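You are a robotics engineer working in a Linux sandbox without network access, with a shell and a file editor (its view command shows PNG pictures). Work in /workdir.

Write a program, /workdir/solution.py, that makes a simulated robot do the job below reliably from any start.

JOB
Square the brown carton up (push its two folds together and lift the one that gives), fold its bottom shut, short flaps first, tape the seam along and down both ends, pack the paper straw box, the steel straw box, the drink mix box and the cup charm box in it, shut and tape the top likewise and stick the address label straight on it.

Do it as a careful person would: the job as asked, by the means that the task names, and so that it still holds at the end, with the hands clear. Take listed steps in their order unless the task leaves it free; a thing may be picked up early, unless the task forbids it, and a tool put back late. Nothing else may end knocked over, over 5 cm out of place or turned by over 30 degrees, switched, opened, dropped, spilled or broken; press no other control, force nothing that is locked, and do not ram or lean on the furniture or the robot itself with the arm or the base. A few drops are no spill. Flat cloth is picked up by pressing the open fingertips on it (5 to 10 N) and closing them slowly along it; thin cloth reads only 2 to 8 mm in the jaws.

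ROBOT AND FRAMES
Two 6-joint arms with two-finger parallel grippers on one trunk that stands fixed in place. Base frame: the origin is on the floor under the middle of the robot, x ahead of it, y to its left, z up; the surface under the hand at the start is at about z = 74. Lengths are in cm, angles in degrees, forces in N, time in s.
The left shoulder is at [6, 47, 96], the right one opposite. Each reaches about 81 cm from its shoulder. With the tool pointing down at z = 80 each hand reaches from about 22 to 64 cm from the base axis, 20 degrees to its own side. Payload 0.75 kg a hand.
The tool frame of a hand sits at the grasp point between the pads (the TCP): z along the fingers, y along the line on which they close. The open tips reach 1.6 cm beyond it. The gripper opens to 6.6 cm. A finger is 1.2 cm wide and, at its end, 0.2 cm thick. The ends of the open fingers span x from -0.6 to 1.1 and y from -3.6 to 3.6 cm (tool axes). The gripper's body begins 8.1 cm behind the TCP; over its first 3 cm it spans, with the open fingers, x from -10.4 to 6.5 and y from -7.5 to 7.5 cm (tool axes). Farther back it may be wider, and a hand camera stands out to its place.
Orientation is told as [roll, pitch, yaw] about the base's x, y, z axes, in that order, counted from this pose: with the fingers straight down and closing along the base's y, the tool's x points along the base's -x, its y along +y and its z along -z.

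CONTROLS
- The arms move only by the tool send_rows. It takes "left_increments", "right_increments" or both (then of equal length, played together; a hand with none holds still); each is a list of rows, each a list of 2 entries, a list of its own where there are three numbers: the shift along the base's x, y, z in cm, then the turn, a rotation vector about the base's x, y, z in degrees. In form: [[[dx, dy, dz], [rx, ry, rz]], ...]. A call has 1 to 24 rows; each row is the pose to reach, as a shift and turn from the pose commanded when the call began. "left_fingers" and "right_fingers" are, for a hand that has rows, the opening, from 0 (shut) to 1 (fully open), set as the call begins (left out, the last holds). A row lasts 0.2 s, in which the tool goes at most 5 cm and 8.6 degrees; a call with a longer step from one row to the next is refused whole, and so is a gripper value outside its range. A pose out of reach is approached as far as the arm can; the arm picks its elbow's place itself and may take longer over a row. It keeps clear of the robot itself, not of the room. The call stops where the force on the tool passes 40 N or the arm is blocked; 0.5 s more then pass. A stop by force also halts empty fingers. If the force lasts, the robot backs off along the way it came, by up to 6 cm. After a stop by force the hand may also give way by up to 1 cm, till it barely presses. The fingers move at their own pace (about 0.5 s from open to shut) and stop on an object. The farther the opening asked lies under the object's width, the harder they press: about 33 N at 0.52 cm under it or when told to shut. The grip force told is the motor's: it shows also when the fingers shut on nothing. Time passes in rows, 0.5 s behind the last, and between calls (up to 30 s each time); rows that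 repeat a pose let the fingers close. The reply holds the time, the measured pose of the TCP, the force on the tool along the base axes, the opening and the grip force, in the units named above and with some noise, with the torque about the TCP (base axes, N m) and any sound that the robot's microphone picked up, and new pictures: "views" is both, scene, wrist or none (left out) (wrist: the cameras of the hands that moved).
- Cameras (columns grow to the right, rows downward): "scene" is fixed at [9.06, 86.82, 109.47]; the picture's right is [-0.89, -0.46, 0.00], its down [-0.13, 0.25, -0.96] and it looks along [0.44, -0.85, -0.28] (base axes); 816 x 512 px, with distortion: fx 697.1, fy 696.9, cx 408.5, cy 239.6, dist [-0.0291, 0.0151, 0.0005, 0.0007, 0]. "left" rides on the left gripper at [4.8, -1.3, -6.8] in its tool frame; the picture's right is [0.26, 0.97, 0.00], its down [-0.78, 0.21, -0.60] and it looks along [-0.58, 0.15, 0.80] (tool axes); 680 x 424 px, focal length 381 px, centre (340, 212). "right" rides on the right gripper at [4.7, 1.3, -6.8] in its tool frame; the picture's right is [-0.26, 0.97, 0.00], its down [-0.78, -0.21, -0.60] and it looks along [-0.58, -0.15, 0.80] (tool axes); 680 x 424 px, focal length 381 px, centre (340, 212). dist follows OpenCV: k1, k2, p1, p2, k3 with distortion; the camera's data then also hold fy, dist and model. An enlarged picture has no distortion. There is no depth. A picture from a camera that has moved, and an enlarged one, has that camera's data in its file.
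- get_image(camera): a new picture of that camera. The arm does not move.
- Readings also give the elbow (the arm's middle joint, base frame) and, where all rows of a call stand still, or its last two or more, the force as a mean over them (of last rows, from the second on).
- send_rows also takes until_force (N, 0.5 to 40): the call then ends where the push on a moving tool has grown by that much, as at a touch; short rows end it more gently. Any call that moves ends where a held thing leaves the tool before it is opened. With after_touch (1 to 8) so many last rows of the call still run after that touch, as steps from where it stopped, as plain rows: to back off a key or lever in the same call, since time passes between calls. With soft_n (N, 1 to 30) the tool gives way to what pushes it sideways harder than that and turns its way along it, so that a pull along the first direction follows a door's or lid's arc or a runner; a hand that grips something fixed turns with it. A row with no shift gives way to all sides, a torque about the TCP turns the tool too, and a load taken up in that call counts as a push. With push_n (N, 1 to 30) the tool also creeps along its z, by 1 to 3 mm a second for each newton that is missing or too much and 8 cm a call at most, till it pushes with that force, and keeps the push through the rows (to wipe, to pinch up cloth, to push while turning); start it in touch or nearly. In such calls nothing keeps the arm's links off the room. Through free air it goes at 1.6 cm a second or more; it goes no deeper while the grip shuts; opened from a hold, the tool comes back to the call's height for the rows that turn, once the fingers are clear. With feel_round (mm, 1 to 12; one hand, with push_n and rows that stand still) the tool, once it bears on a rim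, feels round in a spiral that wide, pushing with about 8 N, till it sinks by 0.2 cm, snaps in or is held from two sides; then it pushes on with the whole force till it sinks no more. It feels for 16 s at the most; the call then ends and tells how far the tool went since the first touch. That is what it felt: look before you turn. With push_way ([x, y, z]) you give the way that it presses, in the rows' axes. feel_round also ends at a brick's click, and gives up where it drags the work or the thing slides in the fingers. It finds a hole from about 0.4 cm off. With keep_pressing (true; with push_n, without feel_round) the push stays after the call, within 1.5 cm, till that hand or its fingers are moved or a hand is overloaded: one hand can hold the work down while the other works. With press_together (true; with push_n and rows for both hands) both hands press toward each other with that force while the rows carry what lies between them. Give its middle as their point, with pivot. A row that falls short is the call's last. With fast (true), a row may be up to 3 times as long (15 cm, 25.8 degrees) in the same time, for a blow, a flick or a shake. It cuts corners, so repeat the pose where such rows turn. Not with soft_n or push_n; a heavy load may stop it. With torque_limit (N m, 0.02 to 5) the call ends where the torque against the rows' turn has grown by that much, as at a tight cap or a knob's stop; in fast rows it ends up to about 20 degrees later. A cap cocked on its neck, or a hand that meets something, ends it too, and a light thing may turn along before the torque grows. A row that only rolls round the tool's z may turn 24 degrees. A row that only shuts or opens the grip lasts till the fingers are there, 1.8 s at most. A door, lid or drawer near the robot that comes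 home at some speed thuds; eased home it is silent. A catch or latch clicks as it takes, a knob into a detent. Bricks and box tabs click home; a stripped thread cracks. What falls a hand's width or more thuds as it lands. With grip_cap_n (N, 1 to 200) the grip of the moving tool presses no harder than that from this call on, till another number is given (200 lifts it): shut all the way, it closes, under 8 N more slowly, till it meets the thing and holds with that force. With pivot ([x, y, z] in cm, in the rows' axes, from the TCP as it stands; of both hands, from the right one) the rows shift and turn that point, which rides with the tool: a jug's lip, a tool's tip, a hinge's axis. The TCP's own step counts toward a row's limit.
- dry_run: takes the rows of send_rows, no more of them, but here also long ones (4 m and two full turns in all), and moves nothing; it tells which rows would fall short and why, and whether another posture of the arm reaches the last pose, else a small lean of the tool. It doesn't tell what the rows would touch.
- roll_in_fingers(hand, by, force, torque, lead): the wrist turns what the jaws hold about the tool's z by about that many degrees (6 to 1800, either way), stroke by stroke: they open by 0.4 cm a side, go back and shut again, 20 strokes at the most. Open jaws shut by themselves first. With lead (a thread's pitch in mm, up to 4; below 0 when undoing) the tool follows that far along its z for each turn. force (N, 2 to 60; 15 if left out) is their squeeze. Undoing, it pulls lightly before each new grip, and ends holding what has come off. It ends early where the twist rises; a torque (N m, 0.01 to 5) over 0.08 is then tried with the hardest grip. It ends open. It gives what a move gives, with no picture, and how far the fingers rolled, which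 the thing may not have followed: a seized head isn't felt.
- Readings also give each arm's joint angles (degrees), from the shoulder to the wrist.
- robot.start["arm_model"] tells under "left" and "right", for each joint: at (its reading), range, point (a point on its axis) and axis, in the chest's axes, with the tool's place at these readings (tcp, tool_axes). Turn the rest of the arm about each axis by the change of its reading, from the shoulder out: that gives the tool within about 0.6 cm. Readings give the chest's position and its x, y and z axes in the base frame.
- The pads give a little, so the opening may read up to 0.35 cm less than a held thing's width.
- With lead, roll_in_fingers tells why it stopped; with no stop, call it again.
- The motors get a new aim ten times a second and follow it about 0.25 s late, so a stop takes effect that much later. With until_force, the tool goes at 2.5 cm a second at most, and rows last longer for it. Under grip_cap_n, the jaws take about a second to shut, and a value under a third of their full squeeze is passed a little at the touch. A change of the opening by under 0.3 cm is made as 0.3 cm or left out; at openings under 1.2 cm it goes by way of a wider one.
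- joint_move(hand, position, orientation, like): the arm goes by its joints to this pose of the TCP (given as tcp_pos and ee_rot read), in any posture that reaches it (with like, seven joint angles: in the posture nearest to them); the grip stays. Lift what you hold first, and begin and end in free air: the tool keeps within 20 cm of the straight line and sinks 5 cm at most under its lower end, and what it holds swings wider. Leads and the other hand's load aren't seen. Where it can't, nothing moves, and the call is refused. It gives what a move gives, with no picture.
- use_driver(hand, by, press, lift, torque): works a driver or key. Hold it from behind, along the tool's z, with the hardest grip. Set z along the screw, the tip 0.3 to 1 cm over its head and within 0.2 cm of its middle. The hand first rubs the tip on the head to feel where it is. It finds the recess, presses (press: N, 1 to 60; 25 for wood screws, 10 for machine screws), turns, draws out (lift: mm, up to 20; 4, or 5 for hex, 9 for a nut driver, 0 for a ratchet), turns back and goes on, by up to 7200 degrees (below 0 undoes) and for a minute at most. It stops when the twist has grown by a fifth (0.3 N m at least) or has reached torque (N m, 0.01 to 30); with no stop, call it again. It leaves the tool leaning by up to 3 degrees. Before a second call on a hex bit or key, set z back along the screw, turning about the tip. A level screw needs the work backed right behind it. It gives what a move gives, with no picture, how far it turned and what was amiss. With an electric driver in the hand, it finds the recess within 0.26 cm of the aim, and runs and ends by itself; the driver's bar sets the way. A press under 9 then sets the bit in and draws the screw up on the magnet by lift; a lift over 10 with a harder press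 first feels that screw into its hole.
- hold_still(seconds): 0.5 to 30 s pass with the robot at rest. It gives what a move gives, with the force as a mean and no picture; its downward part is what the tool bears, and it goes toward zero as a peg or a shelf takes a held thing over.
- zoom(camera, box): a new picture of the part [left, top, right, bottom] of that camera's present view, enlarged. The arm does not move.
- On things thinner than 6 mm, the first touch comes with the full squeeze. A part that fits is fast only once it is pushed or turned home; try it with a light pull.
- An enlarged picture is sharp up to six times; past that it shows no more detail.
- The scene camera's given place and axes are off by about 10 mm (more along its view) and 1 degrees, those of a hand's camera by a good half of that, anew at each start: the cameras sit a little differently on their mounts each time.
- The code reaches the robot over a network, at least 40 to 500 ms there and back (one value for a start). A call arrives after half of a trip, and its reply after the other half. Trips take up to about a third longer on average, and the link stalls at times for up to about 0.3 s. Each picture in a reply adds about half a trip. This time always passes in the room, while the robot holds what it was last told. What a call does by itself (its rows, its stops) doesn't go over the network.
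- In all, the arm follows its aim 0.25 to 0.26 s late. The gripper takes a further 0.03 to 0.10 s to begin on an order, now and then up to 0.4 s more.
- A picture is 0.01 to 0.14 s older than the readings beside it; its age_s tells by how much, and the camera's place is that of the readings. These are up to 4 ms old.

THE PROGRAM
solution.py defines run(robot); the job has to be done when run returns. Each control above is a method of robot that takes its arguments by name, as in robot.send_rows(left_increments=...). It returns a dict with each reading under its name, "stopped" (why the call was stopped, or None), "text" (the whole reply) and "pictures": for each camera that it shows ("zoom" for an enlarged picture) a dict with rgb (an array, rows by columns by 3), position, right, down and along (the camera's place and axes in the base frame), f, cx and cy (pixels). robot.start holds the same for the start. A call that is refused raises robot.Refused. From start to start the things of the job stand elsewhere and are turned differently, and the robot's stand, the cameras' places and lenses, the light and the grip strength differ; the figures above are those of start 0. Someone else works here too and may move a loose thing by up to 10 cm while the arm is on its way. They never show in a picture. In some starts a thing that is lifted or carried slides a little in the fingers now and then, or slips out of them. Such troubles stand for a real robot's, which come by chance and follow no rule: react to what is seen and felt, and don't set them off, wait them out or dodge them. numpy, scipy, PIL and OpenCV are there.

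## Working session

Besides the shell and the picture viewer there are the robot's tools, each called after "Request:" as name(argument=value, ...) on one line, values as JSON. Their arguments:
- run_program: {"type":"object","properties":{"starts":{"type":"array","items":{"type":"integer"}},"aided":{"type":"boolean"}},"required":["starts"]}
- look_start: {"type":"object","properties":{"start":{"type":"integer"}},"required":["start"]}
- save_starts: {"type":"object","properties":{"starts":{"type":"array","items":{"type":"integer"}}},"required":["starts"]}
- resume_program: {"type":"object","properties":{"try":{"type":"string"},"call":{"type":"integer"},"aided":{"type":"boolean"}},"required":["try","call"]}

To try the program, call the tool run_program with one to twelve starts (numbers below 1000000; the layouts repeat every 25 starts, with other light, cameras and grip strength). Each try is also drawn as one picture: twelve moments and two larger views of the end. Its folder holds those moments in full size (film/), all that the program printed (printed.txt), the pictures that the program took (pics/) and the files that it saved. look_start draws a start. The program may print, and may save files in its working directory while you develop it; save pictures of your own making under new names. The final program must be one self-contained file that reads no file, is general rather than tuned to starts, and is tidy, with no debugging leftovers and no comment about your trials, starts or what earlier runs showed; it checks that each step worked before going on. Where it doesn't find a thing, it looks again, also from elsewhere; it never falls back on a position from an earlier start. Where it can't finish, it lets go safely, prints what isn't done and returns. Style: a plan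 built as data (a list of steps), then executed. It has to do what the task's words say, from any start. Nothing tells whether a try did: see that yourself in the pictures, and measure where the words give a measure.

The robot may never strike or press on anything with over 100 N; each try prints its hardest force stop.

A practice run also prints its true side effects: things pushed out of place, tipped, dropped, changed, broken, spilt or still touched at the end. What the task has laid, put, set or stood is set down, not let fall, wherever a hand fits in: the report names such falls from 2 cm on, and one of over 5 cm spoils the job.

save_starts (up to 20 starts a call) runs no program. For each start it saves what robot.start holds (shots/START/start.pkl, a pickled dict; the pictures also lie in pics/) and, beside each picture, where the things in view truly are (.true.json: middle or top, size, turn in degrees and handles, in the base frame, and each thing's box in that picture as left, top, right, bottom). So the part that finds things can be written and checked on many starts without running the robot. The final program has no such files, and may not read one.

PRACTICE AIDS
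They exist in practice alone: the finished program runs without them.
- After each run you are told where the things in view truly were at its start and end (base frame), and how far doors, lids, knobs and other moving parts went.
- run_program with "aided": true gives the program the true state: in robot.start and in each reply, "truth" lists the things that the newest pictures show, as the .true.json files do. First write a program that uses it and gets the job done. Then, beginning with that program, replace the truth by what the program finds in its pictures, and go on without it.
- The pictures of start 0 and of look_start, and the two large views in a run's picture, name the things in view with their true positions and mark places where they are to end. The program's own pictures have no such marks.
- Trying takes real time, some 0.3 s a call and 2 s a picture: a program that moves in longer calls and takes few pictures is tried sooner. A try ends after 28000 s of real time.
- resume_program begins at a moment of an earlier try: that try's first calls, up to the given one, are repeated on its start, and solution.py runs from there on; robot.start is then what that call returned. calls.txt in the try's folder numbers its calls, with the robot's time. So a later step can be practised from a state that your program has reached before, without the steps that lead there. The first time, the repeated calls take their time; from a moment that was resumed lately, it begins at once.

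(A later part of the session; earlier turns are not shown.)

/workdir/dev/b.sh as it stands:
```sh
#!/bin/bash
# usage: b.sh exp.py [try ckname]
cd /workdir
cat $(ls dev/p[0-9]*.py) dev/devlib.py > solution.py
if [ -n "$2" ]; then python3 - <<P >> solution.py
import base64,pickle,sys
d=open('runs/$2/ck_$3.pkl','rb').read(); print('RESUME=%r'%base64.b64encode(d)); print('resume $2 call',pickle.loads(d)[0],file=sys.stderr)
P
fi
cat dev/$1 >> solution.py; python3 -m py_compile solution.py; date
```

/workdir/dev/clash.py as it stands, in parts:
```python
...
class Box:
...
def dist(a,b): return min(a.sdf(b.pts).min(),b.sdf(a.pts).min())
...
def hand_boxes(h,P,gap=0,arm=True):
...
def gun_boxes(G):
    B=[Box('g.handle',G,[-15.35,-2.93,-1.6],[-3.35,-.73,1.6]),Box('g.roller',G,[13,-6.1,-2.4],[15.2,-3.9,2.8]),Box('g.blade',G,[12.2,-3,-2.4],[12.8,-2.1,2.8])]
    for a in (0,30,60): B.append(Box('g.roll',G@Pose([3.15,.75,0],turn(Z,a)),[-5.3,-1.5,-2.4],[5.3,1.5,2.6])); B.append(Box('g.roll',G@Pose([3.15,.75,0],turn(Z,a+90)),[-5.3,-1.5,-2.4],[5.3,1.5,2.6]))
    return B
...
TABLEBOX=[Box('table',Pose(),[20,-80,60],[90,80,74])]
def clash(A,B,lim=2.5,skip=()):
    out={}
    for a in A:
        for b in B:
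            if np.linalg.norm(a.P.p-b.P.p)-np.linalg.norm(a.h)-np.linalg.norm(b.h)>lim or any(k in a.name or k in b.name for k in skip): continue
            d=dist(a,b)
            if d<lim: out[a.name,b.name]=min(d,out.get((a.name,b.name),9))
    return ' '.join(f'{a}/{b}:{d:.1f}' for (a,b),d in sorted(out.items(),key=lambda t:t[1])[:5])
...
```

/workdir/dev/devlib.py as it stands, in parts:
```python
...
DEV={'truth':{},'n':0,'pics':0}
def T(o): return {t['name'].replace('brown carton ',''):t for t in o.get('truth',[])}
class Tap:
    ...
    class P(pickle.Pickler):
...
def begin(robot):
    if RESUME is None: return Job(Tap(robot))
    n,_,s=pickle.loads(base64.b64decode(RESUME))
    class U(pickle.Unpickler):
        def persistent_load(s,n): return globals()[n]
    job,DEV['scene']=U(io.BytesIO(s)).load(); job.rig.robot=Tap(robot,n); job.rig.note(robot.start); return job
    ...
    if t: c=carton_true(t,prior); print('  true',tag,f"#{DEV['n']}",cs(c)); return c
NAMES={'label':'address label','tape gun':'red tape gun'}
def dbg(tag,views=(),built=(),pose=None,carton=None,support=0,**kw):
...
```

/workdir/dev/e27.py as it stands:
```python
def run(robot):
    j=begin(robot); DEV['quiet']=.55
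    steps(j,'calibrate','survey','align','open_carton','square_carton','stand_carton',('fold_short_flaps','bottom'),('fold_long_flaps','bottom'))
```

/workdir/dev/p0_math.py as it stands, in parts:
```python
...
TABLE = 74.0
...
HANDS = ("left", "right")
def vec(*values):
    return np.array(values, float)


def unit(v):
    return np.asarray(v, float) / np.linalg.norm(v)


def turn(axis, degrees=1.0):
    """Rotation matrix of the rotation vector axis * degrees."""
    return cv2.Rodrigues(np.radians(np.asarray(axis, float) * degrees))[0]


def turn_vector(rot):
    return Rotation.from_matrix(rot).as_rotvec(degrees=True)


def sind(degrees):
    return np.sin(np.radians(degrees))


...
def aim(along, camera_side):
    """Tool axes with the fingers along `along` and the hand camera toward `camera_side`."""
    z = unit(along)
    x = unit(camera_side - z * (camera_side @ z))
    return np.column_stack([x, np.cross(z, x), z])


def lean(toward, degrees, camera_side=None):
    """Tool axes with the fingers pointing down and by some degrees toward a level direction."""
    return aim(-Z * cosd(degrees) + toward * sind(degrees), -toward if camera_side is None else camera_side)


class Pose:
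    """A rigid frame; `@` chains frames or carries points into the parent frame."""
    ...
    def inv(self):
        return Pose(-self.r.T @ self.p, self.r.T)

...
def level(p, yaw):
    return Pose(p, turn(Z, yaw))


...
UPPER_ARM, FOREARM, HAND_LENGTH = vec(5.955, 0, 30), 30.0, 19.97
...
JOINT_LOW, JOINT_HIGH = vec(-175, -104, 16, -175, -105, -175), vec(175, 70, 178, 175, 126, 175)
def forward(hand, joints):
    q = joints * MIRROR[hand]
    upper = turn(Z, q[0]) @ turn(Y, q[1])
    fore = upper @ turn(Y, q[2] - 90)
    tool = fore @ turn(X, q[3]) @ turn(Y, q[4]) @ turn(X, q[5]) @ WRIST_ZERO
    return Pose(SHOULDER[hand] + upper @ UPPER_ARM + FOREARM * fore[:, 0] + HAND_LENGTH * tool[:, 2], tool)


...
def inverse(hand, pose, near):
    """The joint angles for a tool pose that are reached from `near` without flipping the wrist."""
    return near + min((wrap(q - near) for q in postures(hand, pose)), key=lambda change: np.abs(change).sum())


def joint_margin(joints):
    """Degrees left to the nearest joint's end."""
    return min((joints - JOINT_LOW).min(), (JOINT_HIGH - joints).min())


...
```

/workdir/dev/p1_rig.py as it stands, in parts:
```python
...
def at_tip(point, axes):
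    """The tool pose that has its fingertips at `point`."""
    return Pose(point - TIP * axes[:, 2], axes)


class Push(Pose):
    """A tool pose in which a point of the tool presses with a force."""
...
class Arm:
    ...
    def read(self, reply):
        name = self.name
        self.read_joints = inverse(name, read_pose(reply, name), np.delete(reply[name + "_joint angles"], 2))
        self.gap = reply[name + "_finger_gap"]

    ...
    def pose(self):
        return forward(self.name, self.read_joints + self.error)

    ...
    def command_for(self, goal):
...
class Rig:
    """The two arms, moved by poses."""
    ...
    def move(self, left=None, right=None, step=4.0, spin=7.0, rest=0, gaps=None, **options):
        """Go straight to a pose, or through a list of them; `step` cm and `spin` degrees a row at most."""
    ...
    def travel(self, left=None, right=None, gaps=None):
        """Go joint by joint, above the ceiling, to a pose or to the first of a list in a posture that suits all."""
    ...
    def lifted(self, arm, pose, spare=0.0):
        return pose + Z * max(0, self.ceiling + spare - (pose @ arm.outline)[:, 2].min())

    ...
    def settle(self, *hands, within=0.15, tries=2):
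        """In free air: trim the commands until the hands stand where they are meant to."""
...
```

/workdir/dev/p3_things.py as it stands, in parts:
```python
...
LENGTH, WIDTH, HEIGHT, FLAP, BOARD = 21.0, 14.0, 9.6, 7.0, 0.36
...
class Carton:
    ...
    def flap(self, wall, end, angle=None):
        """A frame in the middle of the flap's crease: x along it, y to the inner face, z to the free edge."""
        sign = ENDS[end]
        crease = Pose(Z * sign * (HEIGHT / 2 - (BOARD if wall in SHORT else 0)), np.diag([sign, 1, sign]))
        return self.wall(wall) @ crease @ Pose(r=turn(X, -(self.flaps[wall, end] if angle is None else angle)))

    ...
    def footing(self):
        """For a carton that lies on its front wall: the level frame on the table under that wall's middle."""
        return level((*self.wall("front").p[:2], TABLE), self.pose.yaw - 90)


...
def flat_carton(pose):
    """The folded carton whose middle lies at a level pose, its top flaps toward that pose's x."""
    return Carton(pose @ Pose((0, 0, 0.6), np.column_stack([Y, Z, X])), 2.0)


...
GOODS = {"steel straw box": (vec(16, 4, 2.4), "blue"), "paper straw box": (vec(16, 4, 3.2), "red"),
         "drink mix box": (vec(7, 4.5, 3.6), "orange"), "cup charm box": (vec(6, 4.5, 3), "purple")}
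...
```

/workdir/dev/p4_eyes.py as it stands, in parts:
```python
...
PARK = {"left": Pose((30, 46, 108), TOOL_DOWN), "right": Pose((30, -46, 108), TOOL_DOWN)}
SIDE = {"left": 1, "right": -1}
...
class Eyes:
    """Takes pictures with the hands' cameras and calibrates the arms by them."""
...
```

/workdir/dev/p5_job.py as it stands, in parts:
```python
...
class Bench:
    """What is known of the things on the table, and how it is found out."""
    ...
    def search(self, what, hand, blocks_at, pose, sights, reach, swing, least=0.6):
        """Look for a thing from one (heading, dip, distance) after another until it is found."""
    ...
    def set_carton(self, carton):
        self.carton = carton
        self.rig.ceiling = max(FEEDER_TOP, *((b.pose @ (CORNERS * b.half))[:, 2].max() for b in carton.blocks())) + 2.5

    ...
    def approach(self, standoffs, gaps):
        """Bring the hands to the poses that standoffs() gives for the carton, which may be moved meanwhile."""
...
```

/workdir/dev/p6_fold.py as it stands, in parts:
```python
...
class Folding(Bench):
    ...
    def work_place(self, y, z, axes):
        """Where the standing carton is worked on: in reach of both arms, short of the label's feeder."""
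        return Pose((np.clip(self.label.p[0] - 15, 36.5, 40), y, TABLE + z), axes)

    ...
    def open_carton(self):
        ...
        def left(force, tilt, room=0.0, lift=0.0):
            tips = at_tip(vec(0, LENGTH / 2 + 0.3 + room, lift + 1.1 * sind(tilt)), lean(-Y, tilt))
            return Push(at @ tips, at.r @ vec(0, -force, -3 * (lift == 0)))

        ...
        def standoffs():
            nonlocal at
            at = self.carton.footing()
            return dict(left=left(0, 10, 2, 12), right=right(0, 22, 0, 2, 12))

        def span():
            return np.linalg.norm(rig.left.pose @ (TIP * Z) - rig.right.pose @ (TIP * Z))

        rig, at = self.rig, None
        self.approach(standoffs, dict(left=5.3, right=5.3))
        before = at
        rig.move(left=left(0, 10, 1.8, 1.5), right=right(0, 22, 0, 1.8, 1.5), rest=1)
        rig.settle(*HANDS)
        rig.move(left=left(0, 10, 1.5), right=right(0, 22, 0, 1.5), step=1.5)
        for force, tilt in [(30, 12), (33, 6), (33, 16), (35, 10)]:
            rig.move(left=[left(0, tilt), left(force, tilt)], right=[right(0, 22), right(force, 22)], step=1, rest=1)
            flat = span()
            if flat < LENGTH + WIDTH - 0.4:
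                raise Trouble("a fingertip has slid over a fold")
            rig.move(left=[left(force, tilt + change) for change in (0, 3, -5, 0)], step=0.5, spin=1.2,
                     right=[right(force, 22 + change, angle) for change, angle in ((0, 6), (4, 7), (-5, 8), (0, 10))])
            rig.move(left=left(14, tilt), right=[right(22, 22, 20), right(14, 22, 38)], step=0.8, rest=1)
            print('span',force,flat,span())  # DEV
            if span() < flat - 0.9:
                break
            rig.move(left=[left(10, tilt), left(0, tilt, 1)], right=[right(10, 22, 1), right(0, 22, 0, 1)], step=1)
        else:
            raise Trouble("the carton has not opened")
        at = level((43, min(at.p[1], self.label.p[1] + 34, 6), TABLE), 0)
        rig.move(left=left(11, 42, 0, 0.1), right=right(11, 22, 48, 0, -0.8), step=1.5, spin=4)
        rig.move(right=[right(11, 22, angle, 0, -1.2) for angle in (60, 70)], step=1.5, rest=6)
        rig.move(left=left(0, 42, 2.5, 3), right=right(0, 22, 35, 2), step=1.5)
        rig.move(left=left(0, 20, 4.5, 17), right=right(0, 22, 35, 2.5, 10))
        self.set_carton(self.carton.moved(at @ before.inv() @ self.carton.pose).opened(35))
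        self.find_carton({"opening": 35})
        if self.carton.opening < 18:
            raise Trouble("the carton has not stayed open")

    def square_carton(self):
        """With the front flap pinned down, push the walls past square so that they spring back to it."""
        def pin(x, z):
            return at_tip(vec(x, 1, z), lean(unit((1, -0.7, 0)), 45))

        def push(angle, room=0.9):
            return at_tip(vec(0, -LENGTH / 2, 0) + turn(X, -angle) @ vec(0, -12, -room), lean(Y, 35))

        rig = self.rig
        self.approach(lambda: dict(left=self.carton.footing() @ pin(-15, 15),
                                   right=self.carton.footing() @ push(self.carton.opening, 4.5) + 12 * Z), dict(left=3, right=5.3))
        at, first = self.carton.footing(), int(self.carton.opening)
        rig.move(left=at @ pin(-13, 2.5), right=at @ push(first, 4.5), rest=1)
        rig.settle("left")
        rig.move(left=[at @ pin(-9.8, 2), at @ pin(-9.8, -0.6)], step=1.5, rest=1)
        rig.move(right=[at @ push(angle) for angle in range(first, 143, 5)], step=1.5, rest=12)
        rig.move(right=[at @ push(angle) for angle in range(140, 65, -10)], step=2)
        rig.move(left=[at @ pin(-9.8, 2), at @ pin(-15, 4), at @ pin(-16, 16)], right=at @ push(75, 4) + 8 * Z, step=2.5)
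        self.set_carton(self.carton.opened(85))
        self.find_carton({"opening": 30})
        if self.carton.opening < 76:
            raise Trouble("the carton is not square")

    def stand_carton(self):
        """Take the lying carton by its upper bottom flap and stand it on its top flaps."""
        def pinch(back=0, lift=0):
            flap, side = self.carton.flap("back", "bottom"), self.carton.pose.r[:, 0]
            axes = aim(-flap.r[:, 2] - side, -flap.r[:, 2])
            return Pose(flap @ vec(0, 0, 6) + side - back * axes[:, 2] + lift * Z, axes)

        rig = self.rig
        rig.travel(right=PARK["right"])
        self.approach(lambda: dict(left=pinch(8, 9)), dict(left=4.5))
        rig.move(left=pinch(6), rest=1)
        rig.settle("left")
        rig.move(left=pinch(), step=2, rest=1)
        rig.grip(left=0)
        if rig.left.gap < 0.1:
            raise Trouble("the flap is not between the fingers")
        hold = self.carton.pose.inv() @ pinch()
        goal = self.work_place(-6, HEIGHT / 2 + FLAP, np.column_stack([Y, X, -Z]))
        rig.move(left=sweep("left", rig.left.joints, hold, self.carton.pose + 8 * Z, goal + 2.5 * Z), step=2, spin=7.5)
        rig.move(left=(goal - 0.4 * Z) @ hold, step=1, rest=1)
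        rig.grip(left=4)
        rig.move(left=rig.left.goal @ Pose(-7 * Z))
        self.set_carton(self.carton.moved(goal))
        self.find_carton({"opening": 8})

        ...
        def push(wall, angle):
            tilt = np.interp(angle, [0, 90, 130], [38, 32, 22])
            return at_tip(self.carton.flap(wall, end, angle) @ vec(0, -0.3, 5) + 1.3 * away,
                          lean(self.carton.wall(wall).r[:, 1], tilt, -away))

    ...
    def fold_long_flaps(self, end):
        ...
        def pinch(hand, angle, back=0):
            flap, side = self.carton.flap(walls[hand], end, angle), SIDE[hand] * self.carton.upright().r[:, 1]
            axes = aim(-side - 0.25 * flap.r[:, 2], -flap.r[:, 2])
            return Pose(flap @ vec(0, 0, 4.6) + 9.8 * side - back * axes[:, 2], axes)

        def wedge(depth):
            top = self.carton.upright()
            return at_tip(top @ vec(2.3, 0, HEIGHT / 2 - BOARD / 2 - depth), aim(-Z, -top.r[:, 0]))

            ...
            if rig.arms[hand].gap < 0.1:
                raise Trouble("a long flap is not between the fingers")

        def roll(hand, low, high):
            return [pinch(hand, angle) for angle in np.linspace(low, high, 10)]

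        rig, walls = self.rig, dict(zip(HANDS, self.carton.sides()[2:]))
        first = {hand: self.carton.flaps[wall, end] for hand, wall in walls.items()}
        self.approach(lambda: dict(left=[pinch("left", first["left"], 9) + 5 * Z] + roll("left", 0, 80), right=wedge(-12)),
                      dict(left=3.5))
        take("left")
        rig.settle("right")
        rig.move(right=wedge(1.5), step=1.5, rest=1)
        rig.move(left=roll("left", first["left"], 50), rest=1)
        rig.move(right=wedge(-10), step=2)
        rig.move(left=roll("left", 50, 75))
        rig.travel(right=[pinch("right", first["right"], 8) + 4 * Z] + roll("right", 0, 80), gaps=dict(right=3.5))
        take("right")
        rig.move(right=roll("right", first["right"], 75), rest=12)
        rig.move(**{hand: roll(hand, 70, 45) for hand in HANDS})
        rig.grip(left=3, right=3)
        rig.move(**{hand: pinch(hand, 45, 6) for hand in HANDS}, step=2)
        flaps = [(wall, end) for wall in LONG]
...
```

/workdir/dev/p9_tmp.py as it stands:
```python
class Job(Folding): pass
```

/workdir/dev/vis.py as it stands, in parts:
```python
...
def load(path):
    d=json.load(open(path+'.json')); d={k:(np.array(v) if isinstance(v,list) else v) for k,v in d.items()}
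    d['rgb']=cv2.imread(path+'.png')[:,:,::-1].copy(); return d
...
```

```bash
cd /workdir && python3 - <<'E'
p='/workdir/dev/p6_fold.py'; s=open(p).read()
s=s.replace("rig.move(left=[left(0, tilt), left(force, tilt)], right=[right(0, 22), right(force, 22)], step=1, rest=1)",
"rig.move(left=[left(0, tilt, -1.2), left(force, tilt)], right=[right(0, 18, 0, -1.2), right(force, 21)], step=1, rest=1)")
s=s.replace("right=right(0, 22, 0, 2, 12))","right=right(0, 18, 0, 2, 12))").replace("right=right(0, 22, 0, 1.8, 1.5)","right=right(0, 18, 0, 1.8, 1.5)").replace("right=right(0, 22, 0, 1.5), step=1.5)","right=right(0, 18, 0, 1.5), step=1.5)").replace("right(0, 22, 0, 1)], step=1)","right(0, 18, 0, 1)], step=1)")
s=s.replace("at = level((43, min(at.p[1], self.label.p[1] + 34, 6), TABLE), 0)","at = level((42, min(at.p[1], 9), TABLE), 0)")
old=s[s.index("        def push(angle, room=0.9):"):s.index("        rig.move(left=[at @ pin(-9.8, 2), at @ pin(-9.8, -0.6)]")]
new='''        def push(angle, room=0.0):
            radius, tilt = np.interp(angle, [30, 70], [13.5, 12]), np.interp(angle, [35, 80], [20, 35])
            return at_tip(vec(0, -LENGTH / 2 - room, 0) + turn(X, -angle) @ vec(0, -radius, -0.9), lean(Y, tilt))

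        rig = self.rig
        self.approach(lambda: dict(left=self.carton.footing() @ pin(-15, 15),
                                   right=self.carton.footing() @ push(self.carton.opening, 3) + 12 * Z), dict(left=3, right=4.5))
        at, first = self.carton.footing(), int(self.carton.opening)
        rig.move(left=at @ pin(-13, 2.5), right=at @ push(first, 3), rest=1)
        rig.settle("left")
'''
s=s.replace(old,new).replace("right=at @ push(75, 4) + 8 * Z","right=at @ push(75, 3) + 8 * Z")
open(p,'w').write(s)
E
cat > dev/sim.py <<'E'
# kinematic dry run of the steps on all layouts: reach, joint margins, clashes with the fixed things
import sys,json,pickle
exec(open('/workdir/dev/clash.py').read())
np.set_printoptions(precision=1, suppress=True, linewidth=200)
def layout(s):
    t={}
    for f in glob.glob(f'/workdir/shots/{s}/**/*.true.json',recursive=True):
        d=json.load(open(f)); d=d if isinstance(d,list) else d.get('things',d)
        for o in d: t[o['name']]=o
    return t
class Fake:
    def __init__(s,start): s.start=start
def dbg(*a,**k): pass
def ck(*a): pass
ROWS=[]; HOOK={}
def play(s,paths,gaps=None,**o):
    for h,g in (gaps or {}).items(): s.arms[h].gap=max(g,HOOK.get('gap',.3))
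    for row in zip(*paths.values()):
        for h,g in zip(paths,row):
            a=s.arms[h]; old=a.joints; a.sent=a.command_for(g); a.read_joints=a.joints.copy(); a.jump=np.abs(a.joints-old).max()
        ROWS.append((HOOK['step'],J.carton,{h:(a.goal,a.joints,a.gap,getattr(a,'jump',0),h in paths) for h,a in s.arms.items()},HOOK.get('look'),getattr(J,'hold',None)))
def flip(s,arm,joints):
    goal=s.lifted(arm,forward(arm.name,joints),5); arm.joints=inverse(arm.name,goal,joints); arm.read_joints=arm.joints.copy(); arm.goal=goal; HOOK['flips'].append(HOOK['step']+':'+arm.name[0])
Rig.play=play; Rig.flip_wrist=flip; Rig.settle=lambda s,*a,**k:None; Eyes.shoot=lambda s,h:None
def find_carton(s,loose=None,hands=HANDS):
    for h in hands: s.eyes.look(h,s.carton.pose.p,-SIDE[h]*55,52,48)
    s.set_carton(s.carton)
Bench.find_carton=find_carton; Bench.carton_is_there=lambda s,*h:True
def dry(s,plan,only=None,lim=.8,patch=None):
    global J
    t=layout(s); f=glob.glob(f'/workdir/shots/{s}/start.pkl')[0]; J=j=Job(Fake(pickle.load(open(f,'rb')))); ROWS.clear(); HOOK.update(flips=[],step='park')
    c=t['brown carton']; F=level([*c['centre'][:2],TABLE],c['yaw']+90); j.set_carton(flat_carton(F@Pose((0,-7,0))))
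    l=t['address label']; j.label=level(l['centre'],l['yaw']+90); j.gun=j.gun_home=level((*(j.label.p[:2]+(-9,-17)),76.9),0)
    j.goods={k:level(t[k]['centre'],t[k]['yaw']) for k in GOODS}
    fixed=[Box('feeder',j.label,[-3.35,-5.9,-7.5],[8.65,5.9,0]),Box('label',j.label,[-5.7,-3.8,-.1],[5.7,3.8,0]),Box('trunk',Pose(),[-10,-16,60],[13,16,110]),Box('card',Pose(),[70,-25,74],[80,25,100])]
    goods=[Box(k.split()[0],p,-GOODS[k][0]/2,GOODS[k][0]/2) for k,p in j.goods.items()]; gun=gun_boxes(j.gun)
    j.rig.travel(**PARK)
    if patch: patch(j)
    for n in plan:
        n=n if isinstance(n,tuple) else (n,); HOOK['step']='_'.join(n).replace(' ','')
        try: getattr(j,n[0])(*n[1:])
        except Trouble as e: print(s,n,'TROUBLE',e)
    worst={}
    for k,(step,carton,arms,look,hold) in enumerate(ROWS):
        if only and not re.search(only,step): continue
        def note(key,v): worst[step,key]=min(v,worst.get((step,key),99))
        B={}
        for h,(g,q,gap,jump,moved) in arms.items():
            if moved:
                m=joint_margin(q); sp=60.6-span(h,g)
                if m<4: note(h[0]+'.joint%d'%(1+np.argmin(np.minimum(q-JOINT_LOW,JOINT_HIGH-q))),m)
                if sp<1: note(h[0]+'.reach',sp)
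                if jump>25: note(h[0]+'.jump',-jump)
            if k%3==0:
                B[h]=hand_boxes(h,g,gap)
                if h=='right' and hold is not None: B[h]+=gun_boxes(g@hold.inv())
        if k%3: continue
        for A,Bs in ((B['left'],fixed+goods+B['right']),(B['right'],fixed+(gun if hold is None else [])),([b for b in B['left']+B['right'] if 'tip' not in b.name and 'finger' not in b.name],TABLEBOX)):
            for a in A:
                for b in Bs:
                    if np.linalg.norm(a.P.p-b.P.p)-np.linalg.norm(a.h)-np.linalg.norm(b.h)<lim and not ('upper' in a.name and b.name=='trunk'):
                        d=dist(a,b)
                        if d<lim: note(a.name+'/'+b.name,d)
    out={}
    for (step,key),v in worst.items(): out.setdefault(step,[]).append((v,f'{key}:{v:.1f}'))
    print(s,'rows',len(ROWS),'flips',HOOK['flips'],*[f"\n    {k}: {' '.join(x[1] for x in sorted(v)[:6])}" for k,v in out.items()])
E
cat > dev/s1.py <<'E'
exec(open('/workdir/dev/sim.py').read())
import io,contextlib
for s in map(int,sys.argv[2:]):
    b=io.StringIO()
    with contextlib.redirect_stdout(b): dry(s,['align','open_carton','square_carton','stand_carton',('fold_short_flaps','bottom'),('fold_long_flaps','bottom')],sys.argv[1])
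    print(''.join(l for l in b.getvalue().splitlines(True) if not l.startswith('span')),end='')
E
time (python3 dev/s1.py . 0 6 9 12 > a.txt & python3 dev/s1.py . 15 16 20 24 > b.txt; wait; cat a.txt b.txt)
```

```text
0 rows 728 flips ['stand_carton:l', 'fold_long_flaps_bottom:r'] 
    square_carton: l.fore/trunk:-1.4 l.wrist/trunk:-1.0 l.palm/trunk:-0.8 l.rail/trunk:-0.3 l.cam/table:0.5 
    stand_carton: l.d405/trunk:-2.1 
    fold_long_flaps_bottom: r.joint3:-4.8 r.reach:-0.0
6 rows 727 flips ['stand_carton:l', 'fold_long_flaps_bottom:r'] 
    square_carton: l.wrist/trunk:-1.2 l.fore/trunk:-1.2 l.palm/trunk:-1.1 l.rail/trunk:-0.3 l.cam/table:0.5 
    stand_carton: l.d405/trunk:-2.1 
    fold_long_flaps_bottom: r.joint3:-4.8 r.reach:0.0
9 rows 765 flips ['fold_long_flaps_bottom:r'] 
    open_carton: l.cam/cup:-0.9 
    square_carton: l.wrist/trunk:-5.4 l.fore/trunk:-3.7 l.palm/trunk:-1.9 l.rail/trunk:-0.3 l.cam/table:0.5 
    stand_carton: l.d405/trunk:-5.3 l.wrist/trunk:-5.3 l.fore/trunk:-4.2 l.palm/trunk:-0.9
12 rows 758 flips ['fold_long_flaps_bottom:r'] 
    open_carton: l.cam/cup:-0.2 
    square_carton: l.wrist/trunk:-5.8 l.fore/trunk:-4.4 l.palm/trunk:-1.9 l.rail/trunk:-0.3 l.cam/table:0.5 
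    stand_carton: l.d405/trunk:-5.3 l.fore/trunk:-4.6 l.wrist/trunk:-4.4 l.palm/trunk:-2.0 
    fold_long_flaps_bottom: r.joint3:-4.8 r.reach:-0.0
15 rows 761 flips ['fold_long_flaps_bottom:r'] 
    open_carton: l.finger/cup:0.5 
    square_carton: l.wrist/trunk:-5.9 l.fore/trunk:-3.6 l.palm/trunk:-1.9 l.rail/trunk:-0.3 l.cam/table:0.5 
    stand_carton: l.d405/trunk:-5.3 l.wrist/trunk:-4.6 l.fore/trunk:-4.4 l.palm/trunk:-1.3 
    fold_long_flaps_bottom: r.joint3:-4.8 r.reach:-0.0
16 rows 731 flips ['stand_carton:l', 'fold_long_flaps_bottom:r'] 
    park: r.reach:0.8 
    open_carton: l.cam/cup:-0.7 
    square_carton: l.wrist/trunk:-1.2 l.fore/trunk:-1.2 l.palm/trunk:-1.1 l.rail/trunk:-0.3 l.cam/table:0.5 
    stand_carton: l.d405/trunk:-2.1 
    fold_long_flaps_bottom: r.reach:0.7
20 rows 722 flips ['stand_carton:l', 'fold_long_flaps_bottom:r'] 
    align: r.finger/label:0.6 
    open_carton: l.cam/cup:-0.9 l.finger/cup:0.8 
    square_carton: l.wrist/trunk:-3.1 l.fore/trunk:-2.8 l.palm/trunk:-1.9 l.rail/trunk:-0.3 l.cam/table:0.5 
    stand_carton: l.d405/trunk:-3.9 l.fore/trunk:0.3 
    fold_long_flaps_bottom: r.joint3:-4.8 r.reach:0.0
24 rows 767 flips ['fold_long_flaps_bottom:r'] 
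    open_carton: l.cam/cup:-0.9 l.finger/cup:0.7 
    square_carton: l.wrist/trunk:-3.1 l.fore/trunk:-2.8 l.palm/trunk:-1.9 l.rail/trunk:-0.3 l.cam/table:0.5 
    stand_carton: l.wrist/trunk:-5.5 l.fore/trunk:-4.6 l.d405/trunk:-3.9 
    fold_long_flaps_bottom: r.reach:0.8
real	0m11.934s
user	0m23.030s
sys	0m0.212s
```

```bash
cd /workdir && cat > dev/e29.py <<'E'
def run(robot):
    j=begin(robot); rig=j.rig; a=rig.left
    for name,axes in (('level',aim(vec(1,-1,0),-X)),('lean45',lean(unit((1,-.7,0)),45)),('down',lean(X,10))):
        for y in (-5,10,25):
            s=f'{name} y={y}:'
            for z in (86,90,94,98,104,112):
                xs=range(26,5,-2); P=[Pose(vec(x,y,z)+HAND_LENGTH*axes[:,2],axes) for x in xs]
                if P[0].p[2]<70: continue
                o=robot.dry_run(left_increments=[[(c.p-a.sent.p).tolist(),turn_vector(c.r@a.sent.r.T).tolist()] for c in P])
                m=re.search(r'rows? (\d+)',o['text']); s+=f" z{z}:{xs[int(m.group(1))-1] if m else '-'}"
                if (y,z)==(10,90): txt=o['text']
            print(s)
    print(txt[:500])
E
dev/b.sh e29.py
```

```text
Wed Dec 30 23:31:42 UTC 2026
```

Request:
run_program(starts=[0], aided=true)

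```text
start 0: the program ran to its end; ended at 9 s after 51 calls; force stops 0; side effects: none; picture: runs/064_start0/film.png
truly, at the start (base frame, cm): brown carton middle [49.2, 4.8, 74.2], turned -95.0 degrees; paper straw box middle [52.5, 44.5, 76.0], turned -4.0 degrees; brown carton inside top [45.0, 5.1, 81.3], turned -95.0 degrees; steel straw box middle [52.0, 37.3, 75.6], turned -4.0 degrees; drink mix box middle [56.7, 29.6, 76.2], turned -4.0 degrees; cup charm box middle [46.3, 30.3, 75.9], turned -4.0 degrees; address label middle [59.3, -26.8, 81.5], turned -80.0 degrees; brown carton back bottom flap middle [39.7, -8.4, 75.1], turned to 0.0 degrees (shut 90.0, open 0.0); brown carton right bottom flap middle [39.8, -12.0, 74.4], turned to -0.0 degrees (shut 90.0, open 0.0); brown carton front bottom flap middle [40.8, 5.5, 74.2], turned to 0.0 degrees (shut 90.0, open 0.0); brown carton left bottom flap middle [41.5, 9.0, 74.8], turned to 0.0 degrees (shut 90.0, open 0.0); white goods tray middle [52.0, 37.2, 74.6], turned -94.0 degrees; brown carton back wall middle [48.0, -9.1, 75.1], turned to 178.0 degrees (shut 90.0, open 0.0); brown carton left wall middle [49.5, 8.3, 74.8], turned to 2.0 degrees (shut 90.0, open 0.0); brown carton back top flap middle [56.4, -9.9, 75.1], turned to 0.0 degrees (shut 90.0, open 0.0); brown carton front top flap middle [57.5, 4.1, 74.2], turned to 0.0 degrees (shut 90.0, open 0.0)
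truly, at the end (base frame, cm): brown carton middle [49.2, 4.8, 74.2], turned -95.0 degrees; paper straw box middle [52.5, 44.5, 76.0], turned -4.0 degrees; brown carton inside top [45.0, 5.1, 81.3], turned -95.0 degrees; steel straw box middle [52.0, 37.3, 75.6], turned -4.0 degrees; drink mix box middle [56.7, 29.6, 76.2], turned -4.0 degrees; cup charm box middle [46.3, 30.3, 75.9], turned -4.0 degrees; address label middle [59.3, -26.8, 81.5], turned -80.0 degrees; brown carton back bottom flap middle [39.7, -8.4, 75.1], turned to 0.0 degrees (shut 90.0, open 0.0); brown carton right bottom flap middle [39.8, -12.0, 74.4], turned to -0.0 degrees (shut 90.0, open 0.0); brown carton front bottom flap middle [40.8, 5.5, 74.2], turned to 0.0 degrees (shut 90.0, open 0.0); brown carton left bottom flap middle [41.5, 9.0, 74.8], turned to 0.0 degrees (shut 90.0, open 0.0); white goods tray middle [52.0, 37.2, 74.6], turned -94.0 degrees; brown carton back wall middle [48.0, -9.1, 75.1], turned to 178.0 degrees (shut 90.0, open 0.0); brown carton left wall middle [49.5, 8.3, 74.8], turned to 2.0 degrees (shut 90.0, open 0.0); brown carton back top flap middle [56.4, -9.9, 75.1], turned to 0.0 degrees (shut 90.0, open 0.0); brown carton front top flap middle [57.5, 4.1, 74.2], turned to 0.0 degrees (shut 90.0, open 0.0)
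truly, parts that move: brown carton back bottom flap turns from 90 (shut) to 0 (open) degrees: 0 at the start, 0 to 0 on the way, 0 at the end; brown carton right bottom flap turns from 90 (shut) to 0 (open) degrees: -0 at the start, -0 to -0 on the way, -0 at the end; brown carton front bottom flap turns from 90 (shut) to 0 (open) degrees: 0 at the start, 0 to 0 on the way, 0 at the end; brown carton left bottom flap turns from 90 (shut) to 0 (open) degrees: 0 at the start, 0 to 0 on the way, 0 at the end; brown carton back wall turns from 90 (shut) to 0 (open) degrees: 178 at the start, 178 to 178 on the way, 178 at the end; brown carton left wall turns from 90 (shut) to 0 (open) degrees: 2 at the start, 2 to 2 on the way, 2 at the end; brown carton back top flap turns from 90 (shut) to 0 (open) degrees: 0 at the start, 0 to 0 on the way, 0 at the end; brown carton front top flap turns from 90 (shut) to 0 (open) degrees: 0 at the start, 0 to 0 on the way, 0 at the end
level y=-5: z86:26 z90:26 z94:26 z98:26 z104:26 z112:26
level y=10: z86:26 z90:26 z94:26 z98:26 z104:26 z112:26
level y=25: z86:26 z90:26 z94:26 z98:26 z104:26 z112:26
lean45 y=-5: z86:18 z90:16 z94:14 z98:26 z104:26 z112:26
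lean45 y=10: z86:18 z90:16 z94:14 z98:10 z104:- z112:-
lean45 y=25: z86:26 z90:16 z94:14 z98:10 z104:- z112:-
down y=-5: z90:20 z94:20 z98:26 z104:26 z112:26
down y=10: z90:20 z94:20 z98:16 z104:14 z112:-
down y=25: z90:20 z94:20 z98:16 z104:14 z112:-
left hand would fall short: row 4, 5, 6, 7, 8, 9, 10, 11 (row 4: the arm would meet the robot's body; short by 2.0 cm and 0.0 degrees; no clear posture reaches the last pose from here)
```

```bash
cd /workdir && python3 - <<'E'
p='/workdir/dev/p6_fold.py'; s=open(p).read()
s=s.replace('''            tips = at_tip(vec(0, LENGTH / 2 + 0.3 + room, lift + 1.1 * sind(tilt)), lean(-Y, tilt))
''','''            tips = at_tip(vec(0, LENGTH / 2 + 1.1 + room, lift), lean(-Y, tilt, -Y))
''')
s=s.replace("[(30, 12), (33, 6), (33, 16), (35, 10)]","[(30, 14), (33, 9), (33, 16), (35, 12)]")
s=s.replace("at = level((42, min(at.p[1], 9), TABLE), 0)","at = level((46, min(at.p[1], 14.5), TABLE), 0)")
s=s.replace("left=left(11, 42, 0, 0.1)","left=left(11, 27, 0, 0.1)").replace("left=left(0, 42, 2.5, 3)","left=left(0, 27, 1.5, 4)")
s=s.replace("lean(unit((1, -0.7, 0)), 45))","lean(unit((1, -0.8, 0)), 45))").replace("at_tip(vec(x, 1, z), lean","at_tip(vec(x, -2, z), lean")
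s=s.replace("pin(-15, 15)","pin(-13.5, 15)").replace("at @ pin(-9.8, 2), at @ pin(-9.8, -0.6)]","at @ pin(-10.2, 2), at @ pin(-10.2, 0.1)]").replace("[at @ pin(-9.8, 2), at @ pin(-15, 4), at @ pin(-16, 16)]","[at @ pin(-10.2, 2), at @ pin(-13.5, 3), at @ pin(-14.5, 16)]").replace("dict(left=3, right=4.5)","dict(left=1.5, right=4.5)")
s=s.replace("[at @ pin(-10.2, 2), at @ pin(-10.2, 0.1)]","[at @ pin(-10.2, 2), Push(at @ pin(-10.2, 0.8), -13 * Z)]")
s=s.replace("np.interp(angle, [35, 80], [20, 35])","np.interp(angle, [35, 80, 130], [20, 35, 45])").replace("push(self.carton.opening, 3) + 12","push(self.carton.opening, 2.3) + 12").replace("push(first, 3)","push(first, 2.3)")
s=s.replace("axes = aim(-flap.r[:, 2] - side, -flap.r[:, 2])","axes = aim(-flap.r[:, 2] - 1.1 * side, -flap.r[:, 2])").replace("pinch(8, 9)","pinch(5, 10)").replace("rig.move(left=pinch(6), rest=1)","rig.move(left=pinch(4.8), rest=1)")
s=s.replace("right=wedge(-12)),","right=wedge(-10) - 5 * Y),").replace('''        rig.settle("right")
        rig.move(right=wedge(1.5)''','''        rig.move(right=wedge(-6), rest=1)
        rig.settle("right")
        rig.move(right=wedge(1.5)''').replace("rig.move(right=wedge(-10), step=2)","rig.move(right=[wedge(-5), wedge(-10) - 5 * Y], step=2)").replace("36.5, 40), y","36.5, 39), y")
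open(p,'w').write(s)
p='/workdir/dev/sim.py'; s=open(p).read()
s=s.replace("[-10,-16,60],[13,16,110]","[-10,-40,60],[12.5,40,90.5]")
open(p,'w').write(s)
E
python3 dev/s1.py . 0 6 9 12 > a.txt & python3 dev/s1.py . 15 16 20 24 > b.txt; wait; cat a.txt b.txt; dev/b.sh e27.py
```

```text
0 rows 751 flips ['stand_carton:l', 'fold_long_flaps_bottom:r'] 
    open_carton: l.finger/cup:0.4 
    stand_carton: l.wrist/trunk:0.4
6 rows 720 flips ['square_carton:l', 'square_carton:l', 'stand_carton:l', 'fold_long_flaps_bottom:r'] 
    open_carton: l.finger/drink:0.3 
    square_carton: l.jump:-25.5 r.reach:0.8 r.joint2:2.2 
    stand_carton: l.wrist/trunk:0.4
9 rows 740 flips ['stand_carton:l', 'fold_long_flaps_bottom:r'] 
    open_carton: l.finger/drink:0.2 
    stand_carton: l.wrist/trunk:0.3
12 rows 741 flips ['stand_carton:l', 'fold_long_flaps_bottom:r'] 
    open_carton: l.finger/drink:0.2 l.finger/cup:0.5 
    stand_carton: l.wrist/trunk:0.4
15 rows 745 flips ['stand_carton:l', 'fold_long_flaps_bottom:r'] 
    open_carton: l.finger/cup:0.1 
    stand_carton: l.wrist/trunk:0.4
16 rows 741 flips ['stand_carton:l', 'fold_long_flaps_bottom:r'] 
    park: r.reach:0.8 
    open_carton: l.finger/drink:-0.2 l.finger/cup:0.6 
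    stand_carton: l.wrist/trunk:0.3
20 rows 743 flips ['stand_carton:l', 'fold_long_flaps_bottom:r'] 
    align: r.finger/label:0.6 
    open_carton: l.finger/cup:0.1 
    stand_carton: l.wrist/trunk:0.3
24 rows 737 flips ['stand_carton:l', 'fold_long_flaps_bottom:r'] 
    open_carton: l.finger/cup:0.3 
    stand_carton: l.wrist/trunk:0.4
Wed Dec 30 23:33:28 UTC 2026
```

```bash
cd /workdir && ls dev && wc -l dev/p[0-9]*.py dev/devlib.py && cat dev/b.sh && cat dev/e27.py
```

```text
b.sh
c1.py
c2.py
c3.py
c4.py
cal0.pkl
cal2.pkl
clash.py
devlib.py
devlib_old.py
e1.py
e10.py
e11.py
e12.py
e13.py
e14.py
e15.py
e16.py
e17.py
e18.py
e19.py
e2.py
e20.py
e21.py
e22.py
e23.py
e24.py
e25.py
e26.py
e27.py
e28.py
e29.py
e3.py
e4.py
e5.py
e6.py
e7.py
e8.py
e9.py
fitj.py
fitj2.py
fitj3.py
fitk.py
g1.py
g2.py
g3.py
g4.py
hist.py
k1.py
k2.py
k3.py
k4.py
kin.py
lay.py
lib0.py
mont.py
off.py
p0_math.py
p1_rig.py
p2_sight.py
p3_things.py
p4_eyes.py
p5_job.py
p6_fold.py
p9_tmp.py
s1.py
sim.py
vis.py
vm.sh
zm.sh
  152 dev/p0_math.py
  241 dev/p1_rig.py
  229 dev/p2_sight.py
  124 dev/p3_things.py
  108 dev/p4_eyes.py
  106 dev/p5_job.py
  205 dev/p6_fold.py
    1 dev/p9_tmp.py
   97 dev/devlib.py
 1263 total
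#!/bin/bash
# usage: b.sh exp.py [try ckname]
cd /workdir
cat $(ls dev/p[0-9]*.py) dev/devlib.py > solution.py
if [ -n "$2" ]; then python3 - <<P >> solution.py
import base64,pickle,sys
d=open('runs/$2/ck_$3.pkl','rb').read(); print('RESUME=%r'%base64.b64encode(d)); print('resume $2 call',pickle.loads(d)[0],file=sys.stderr)
P
fi
cat dev/$1 >> solution.py; python3 -m py_compile solution.py; date
def run(robot):
    j=begin(robot); DEV['quiet']=.55
    steps(j,'calibrate','survey','align','open_carton','square_carton','stand_carton',('fold_short_flaps','bottom'),('fold_long_flaps','bottom'))
```

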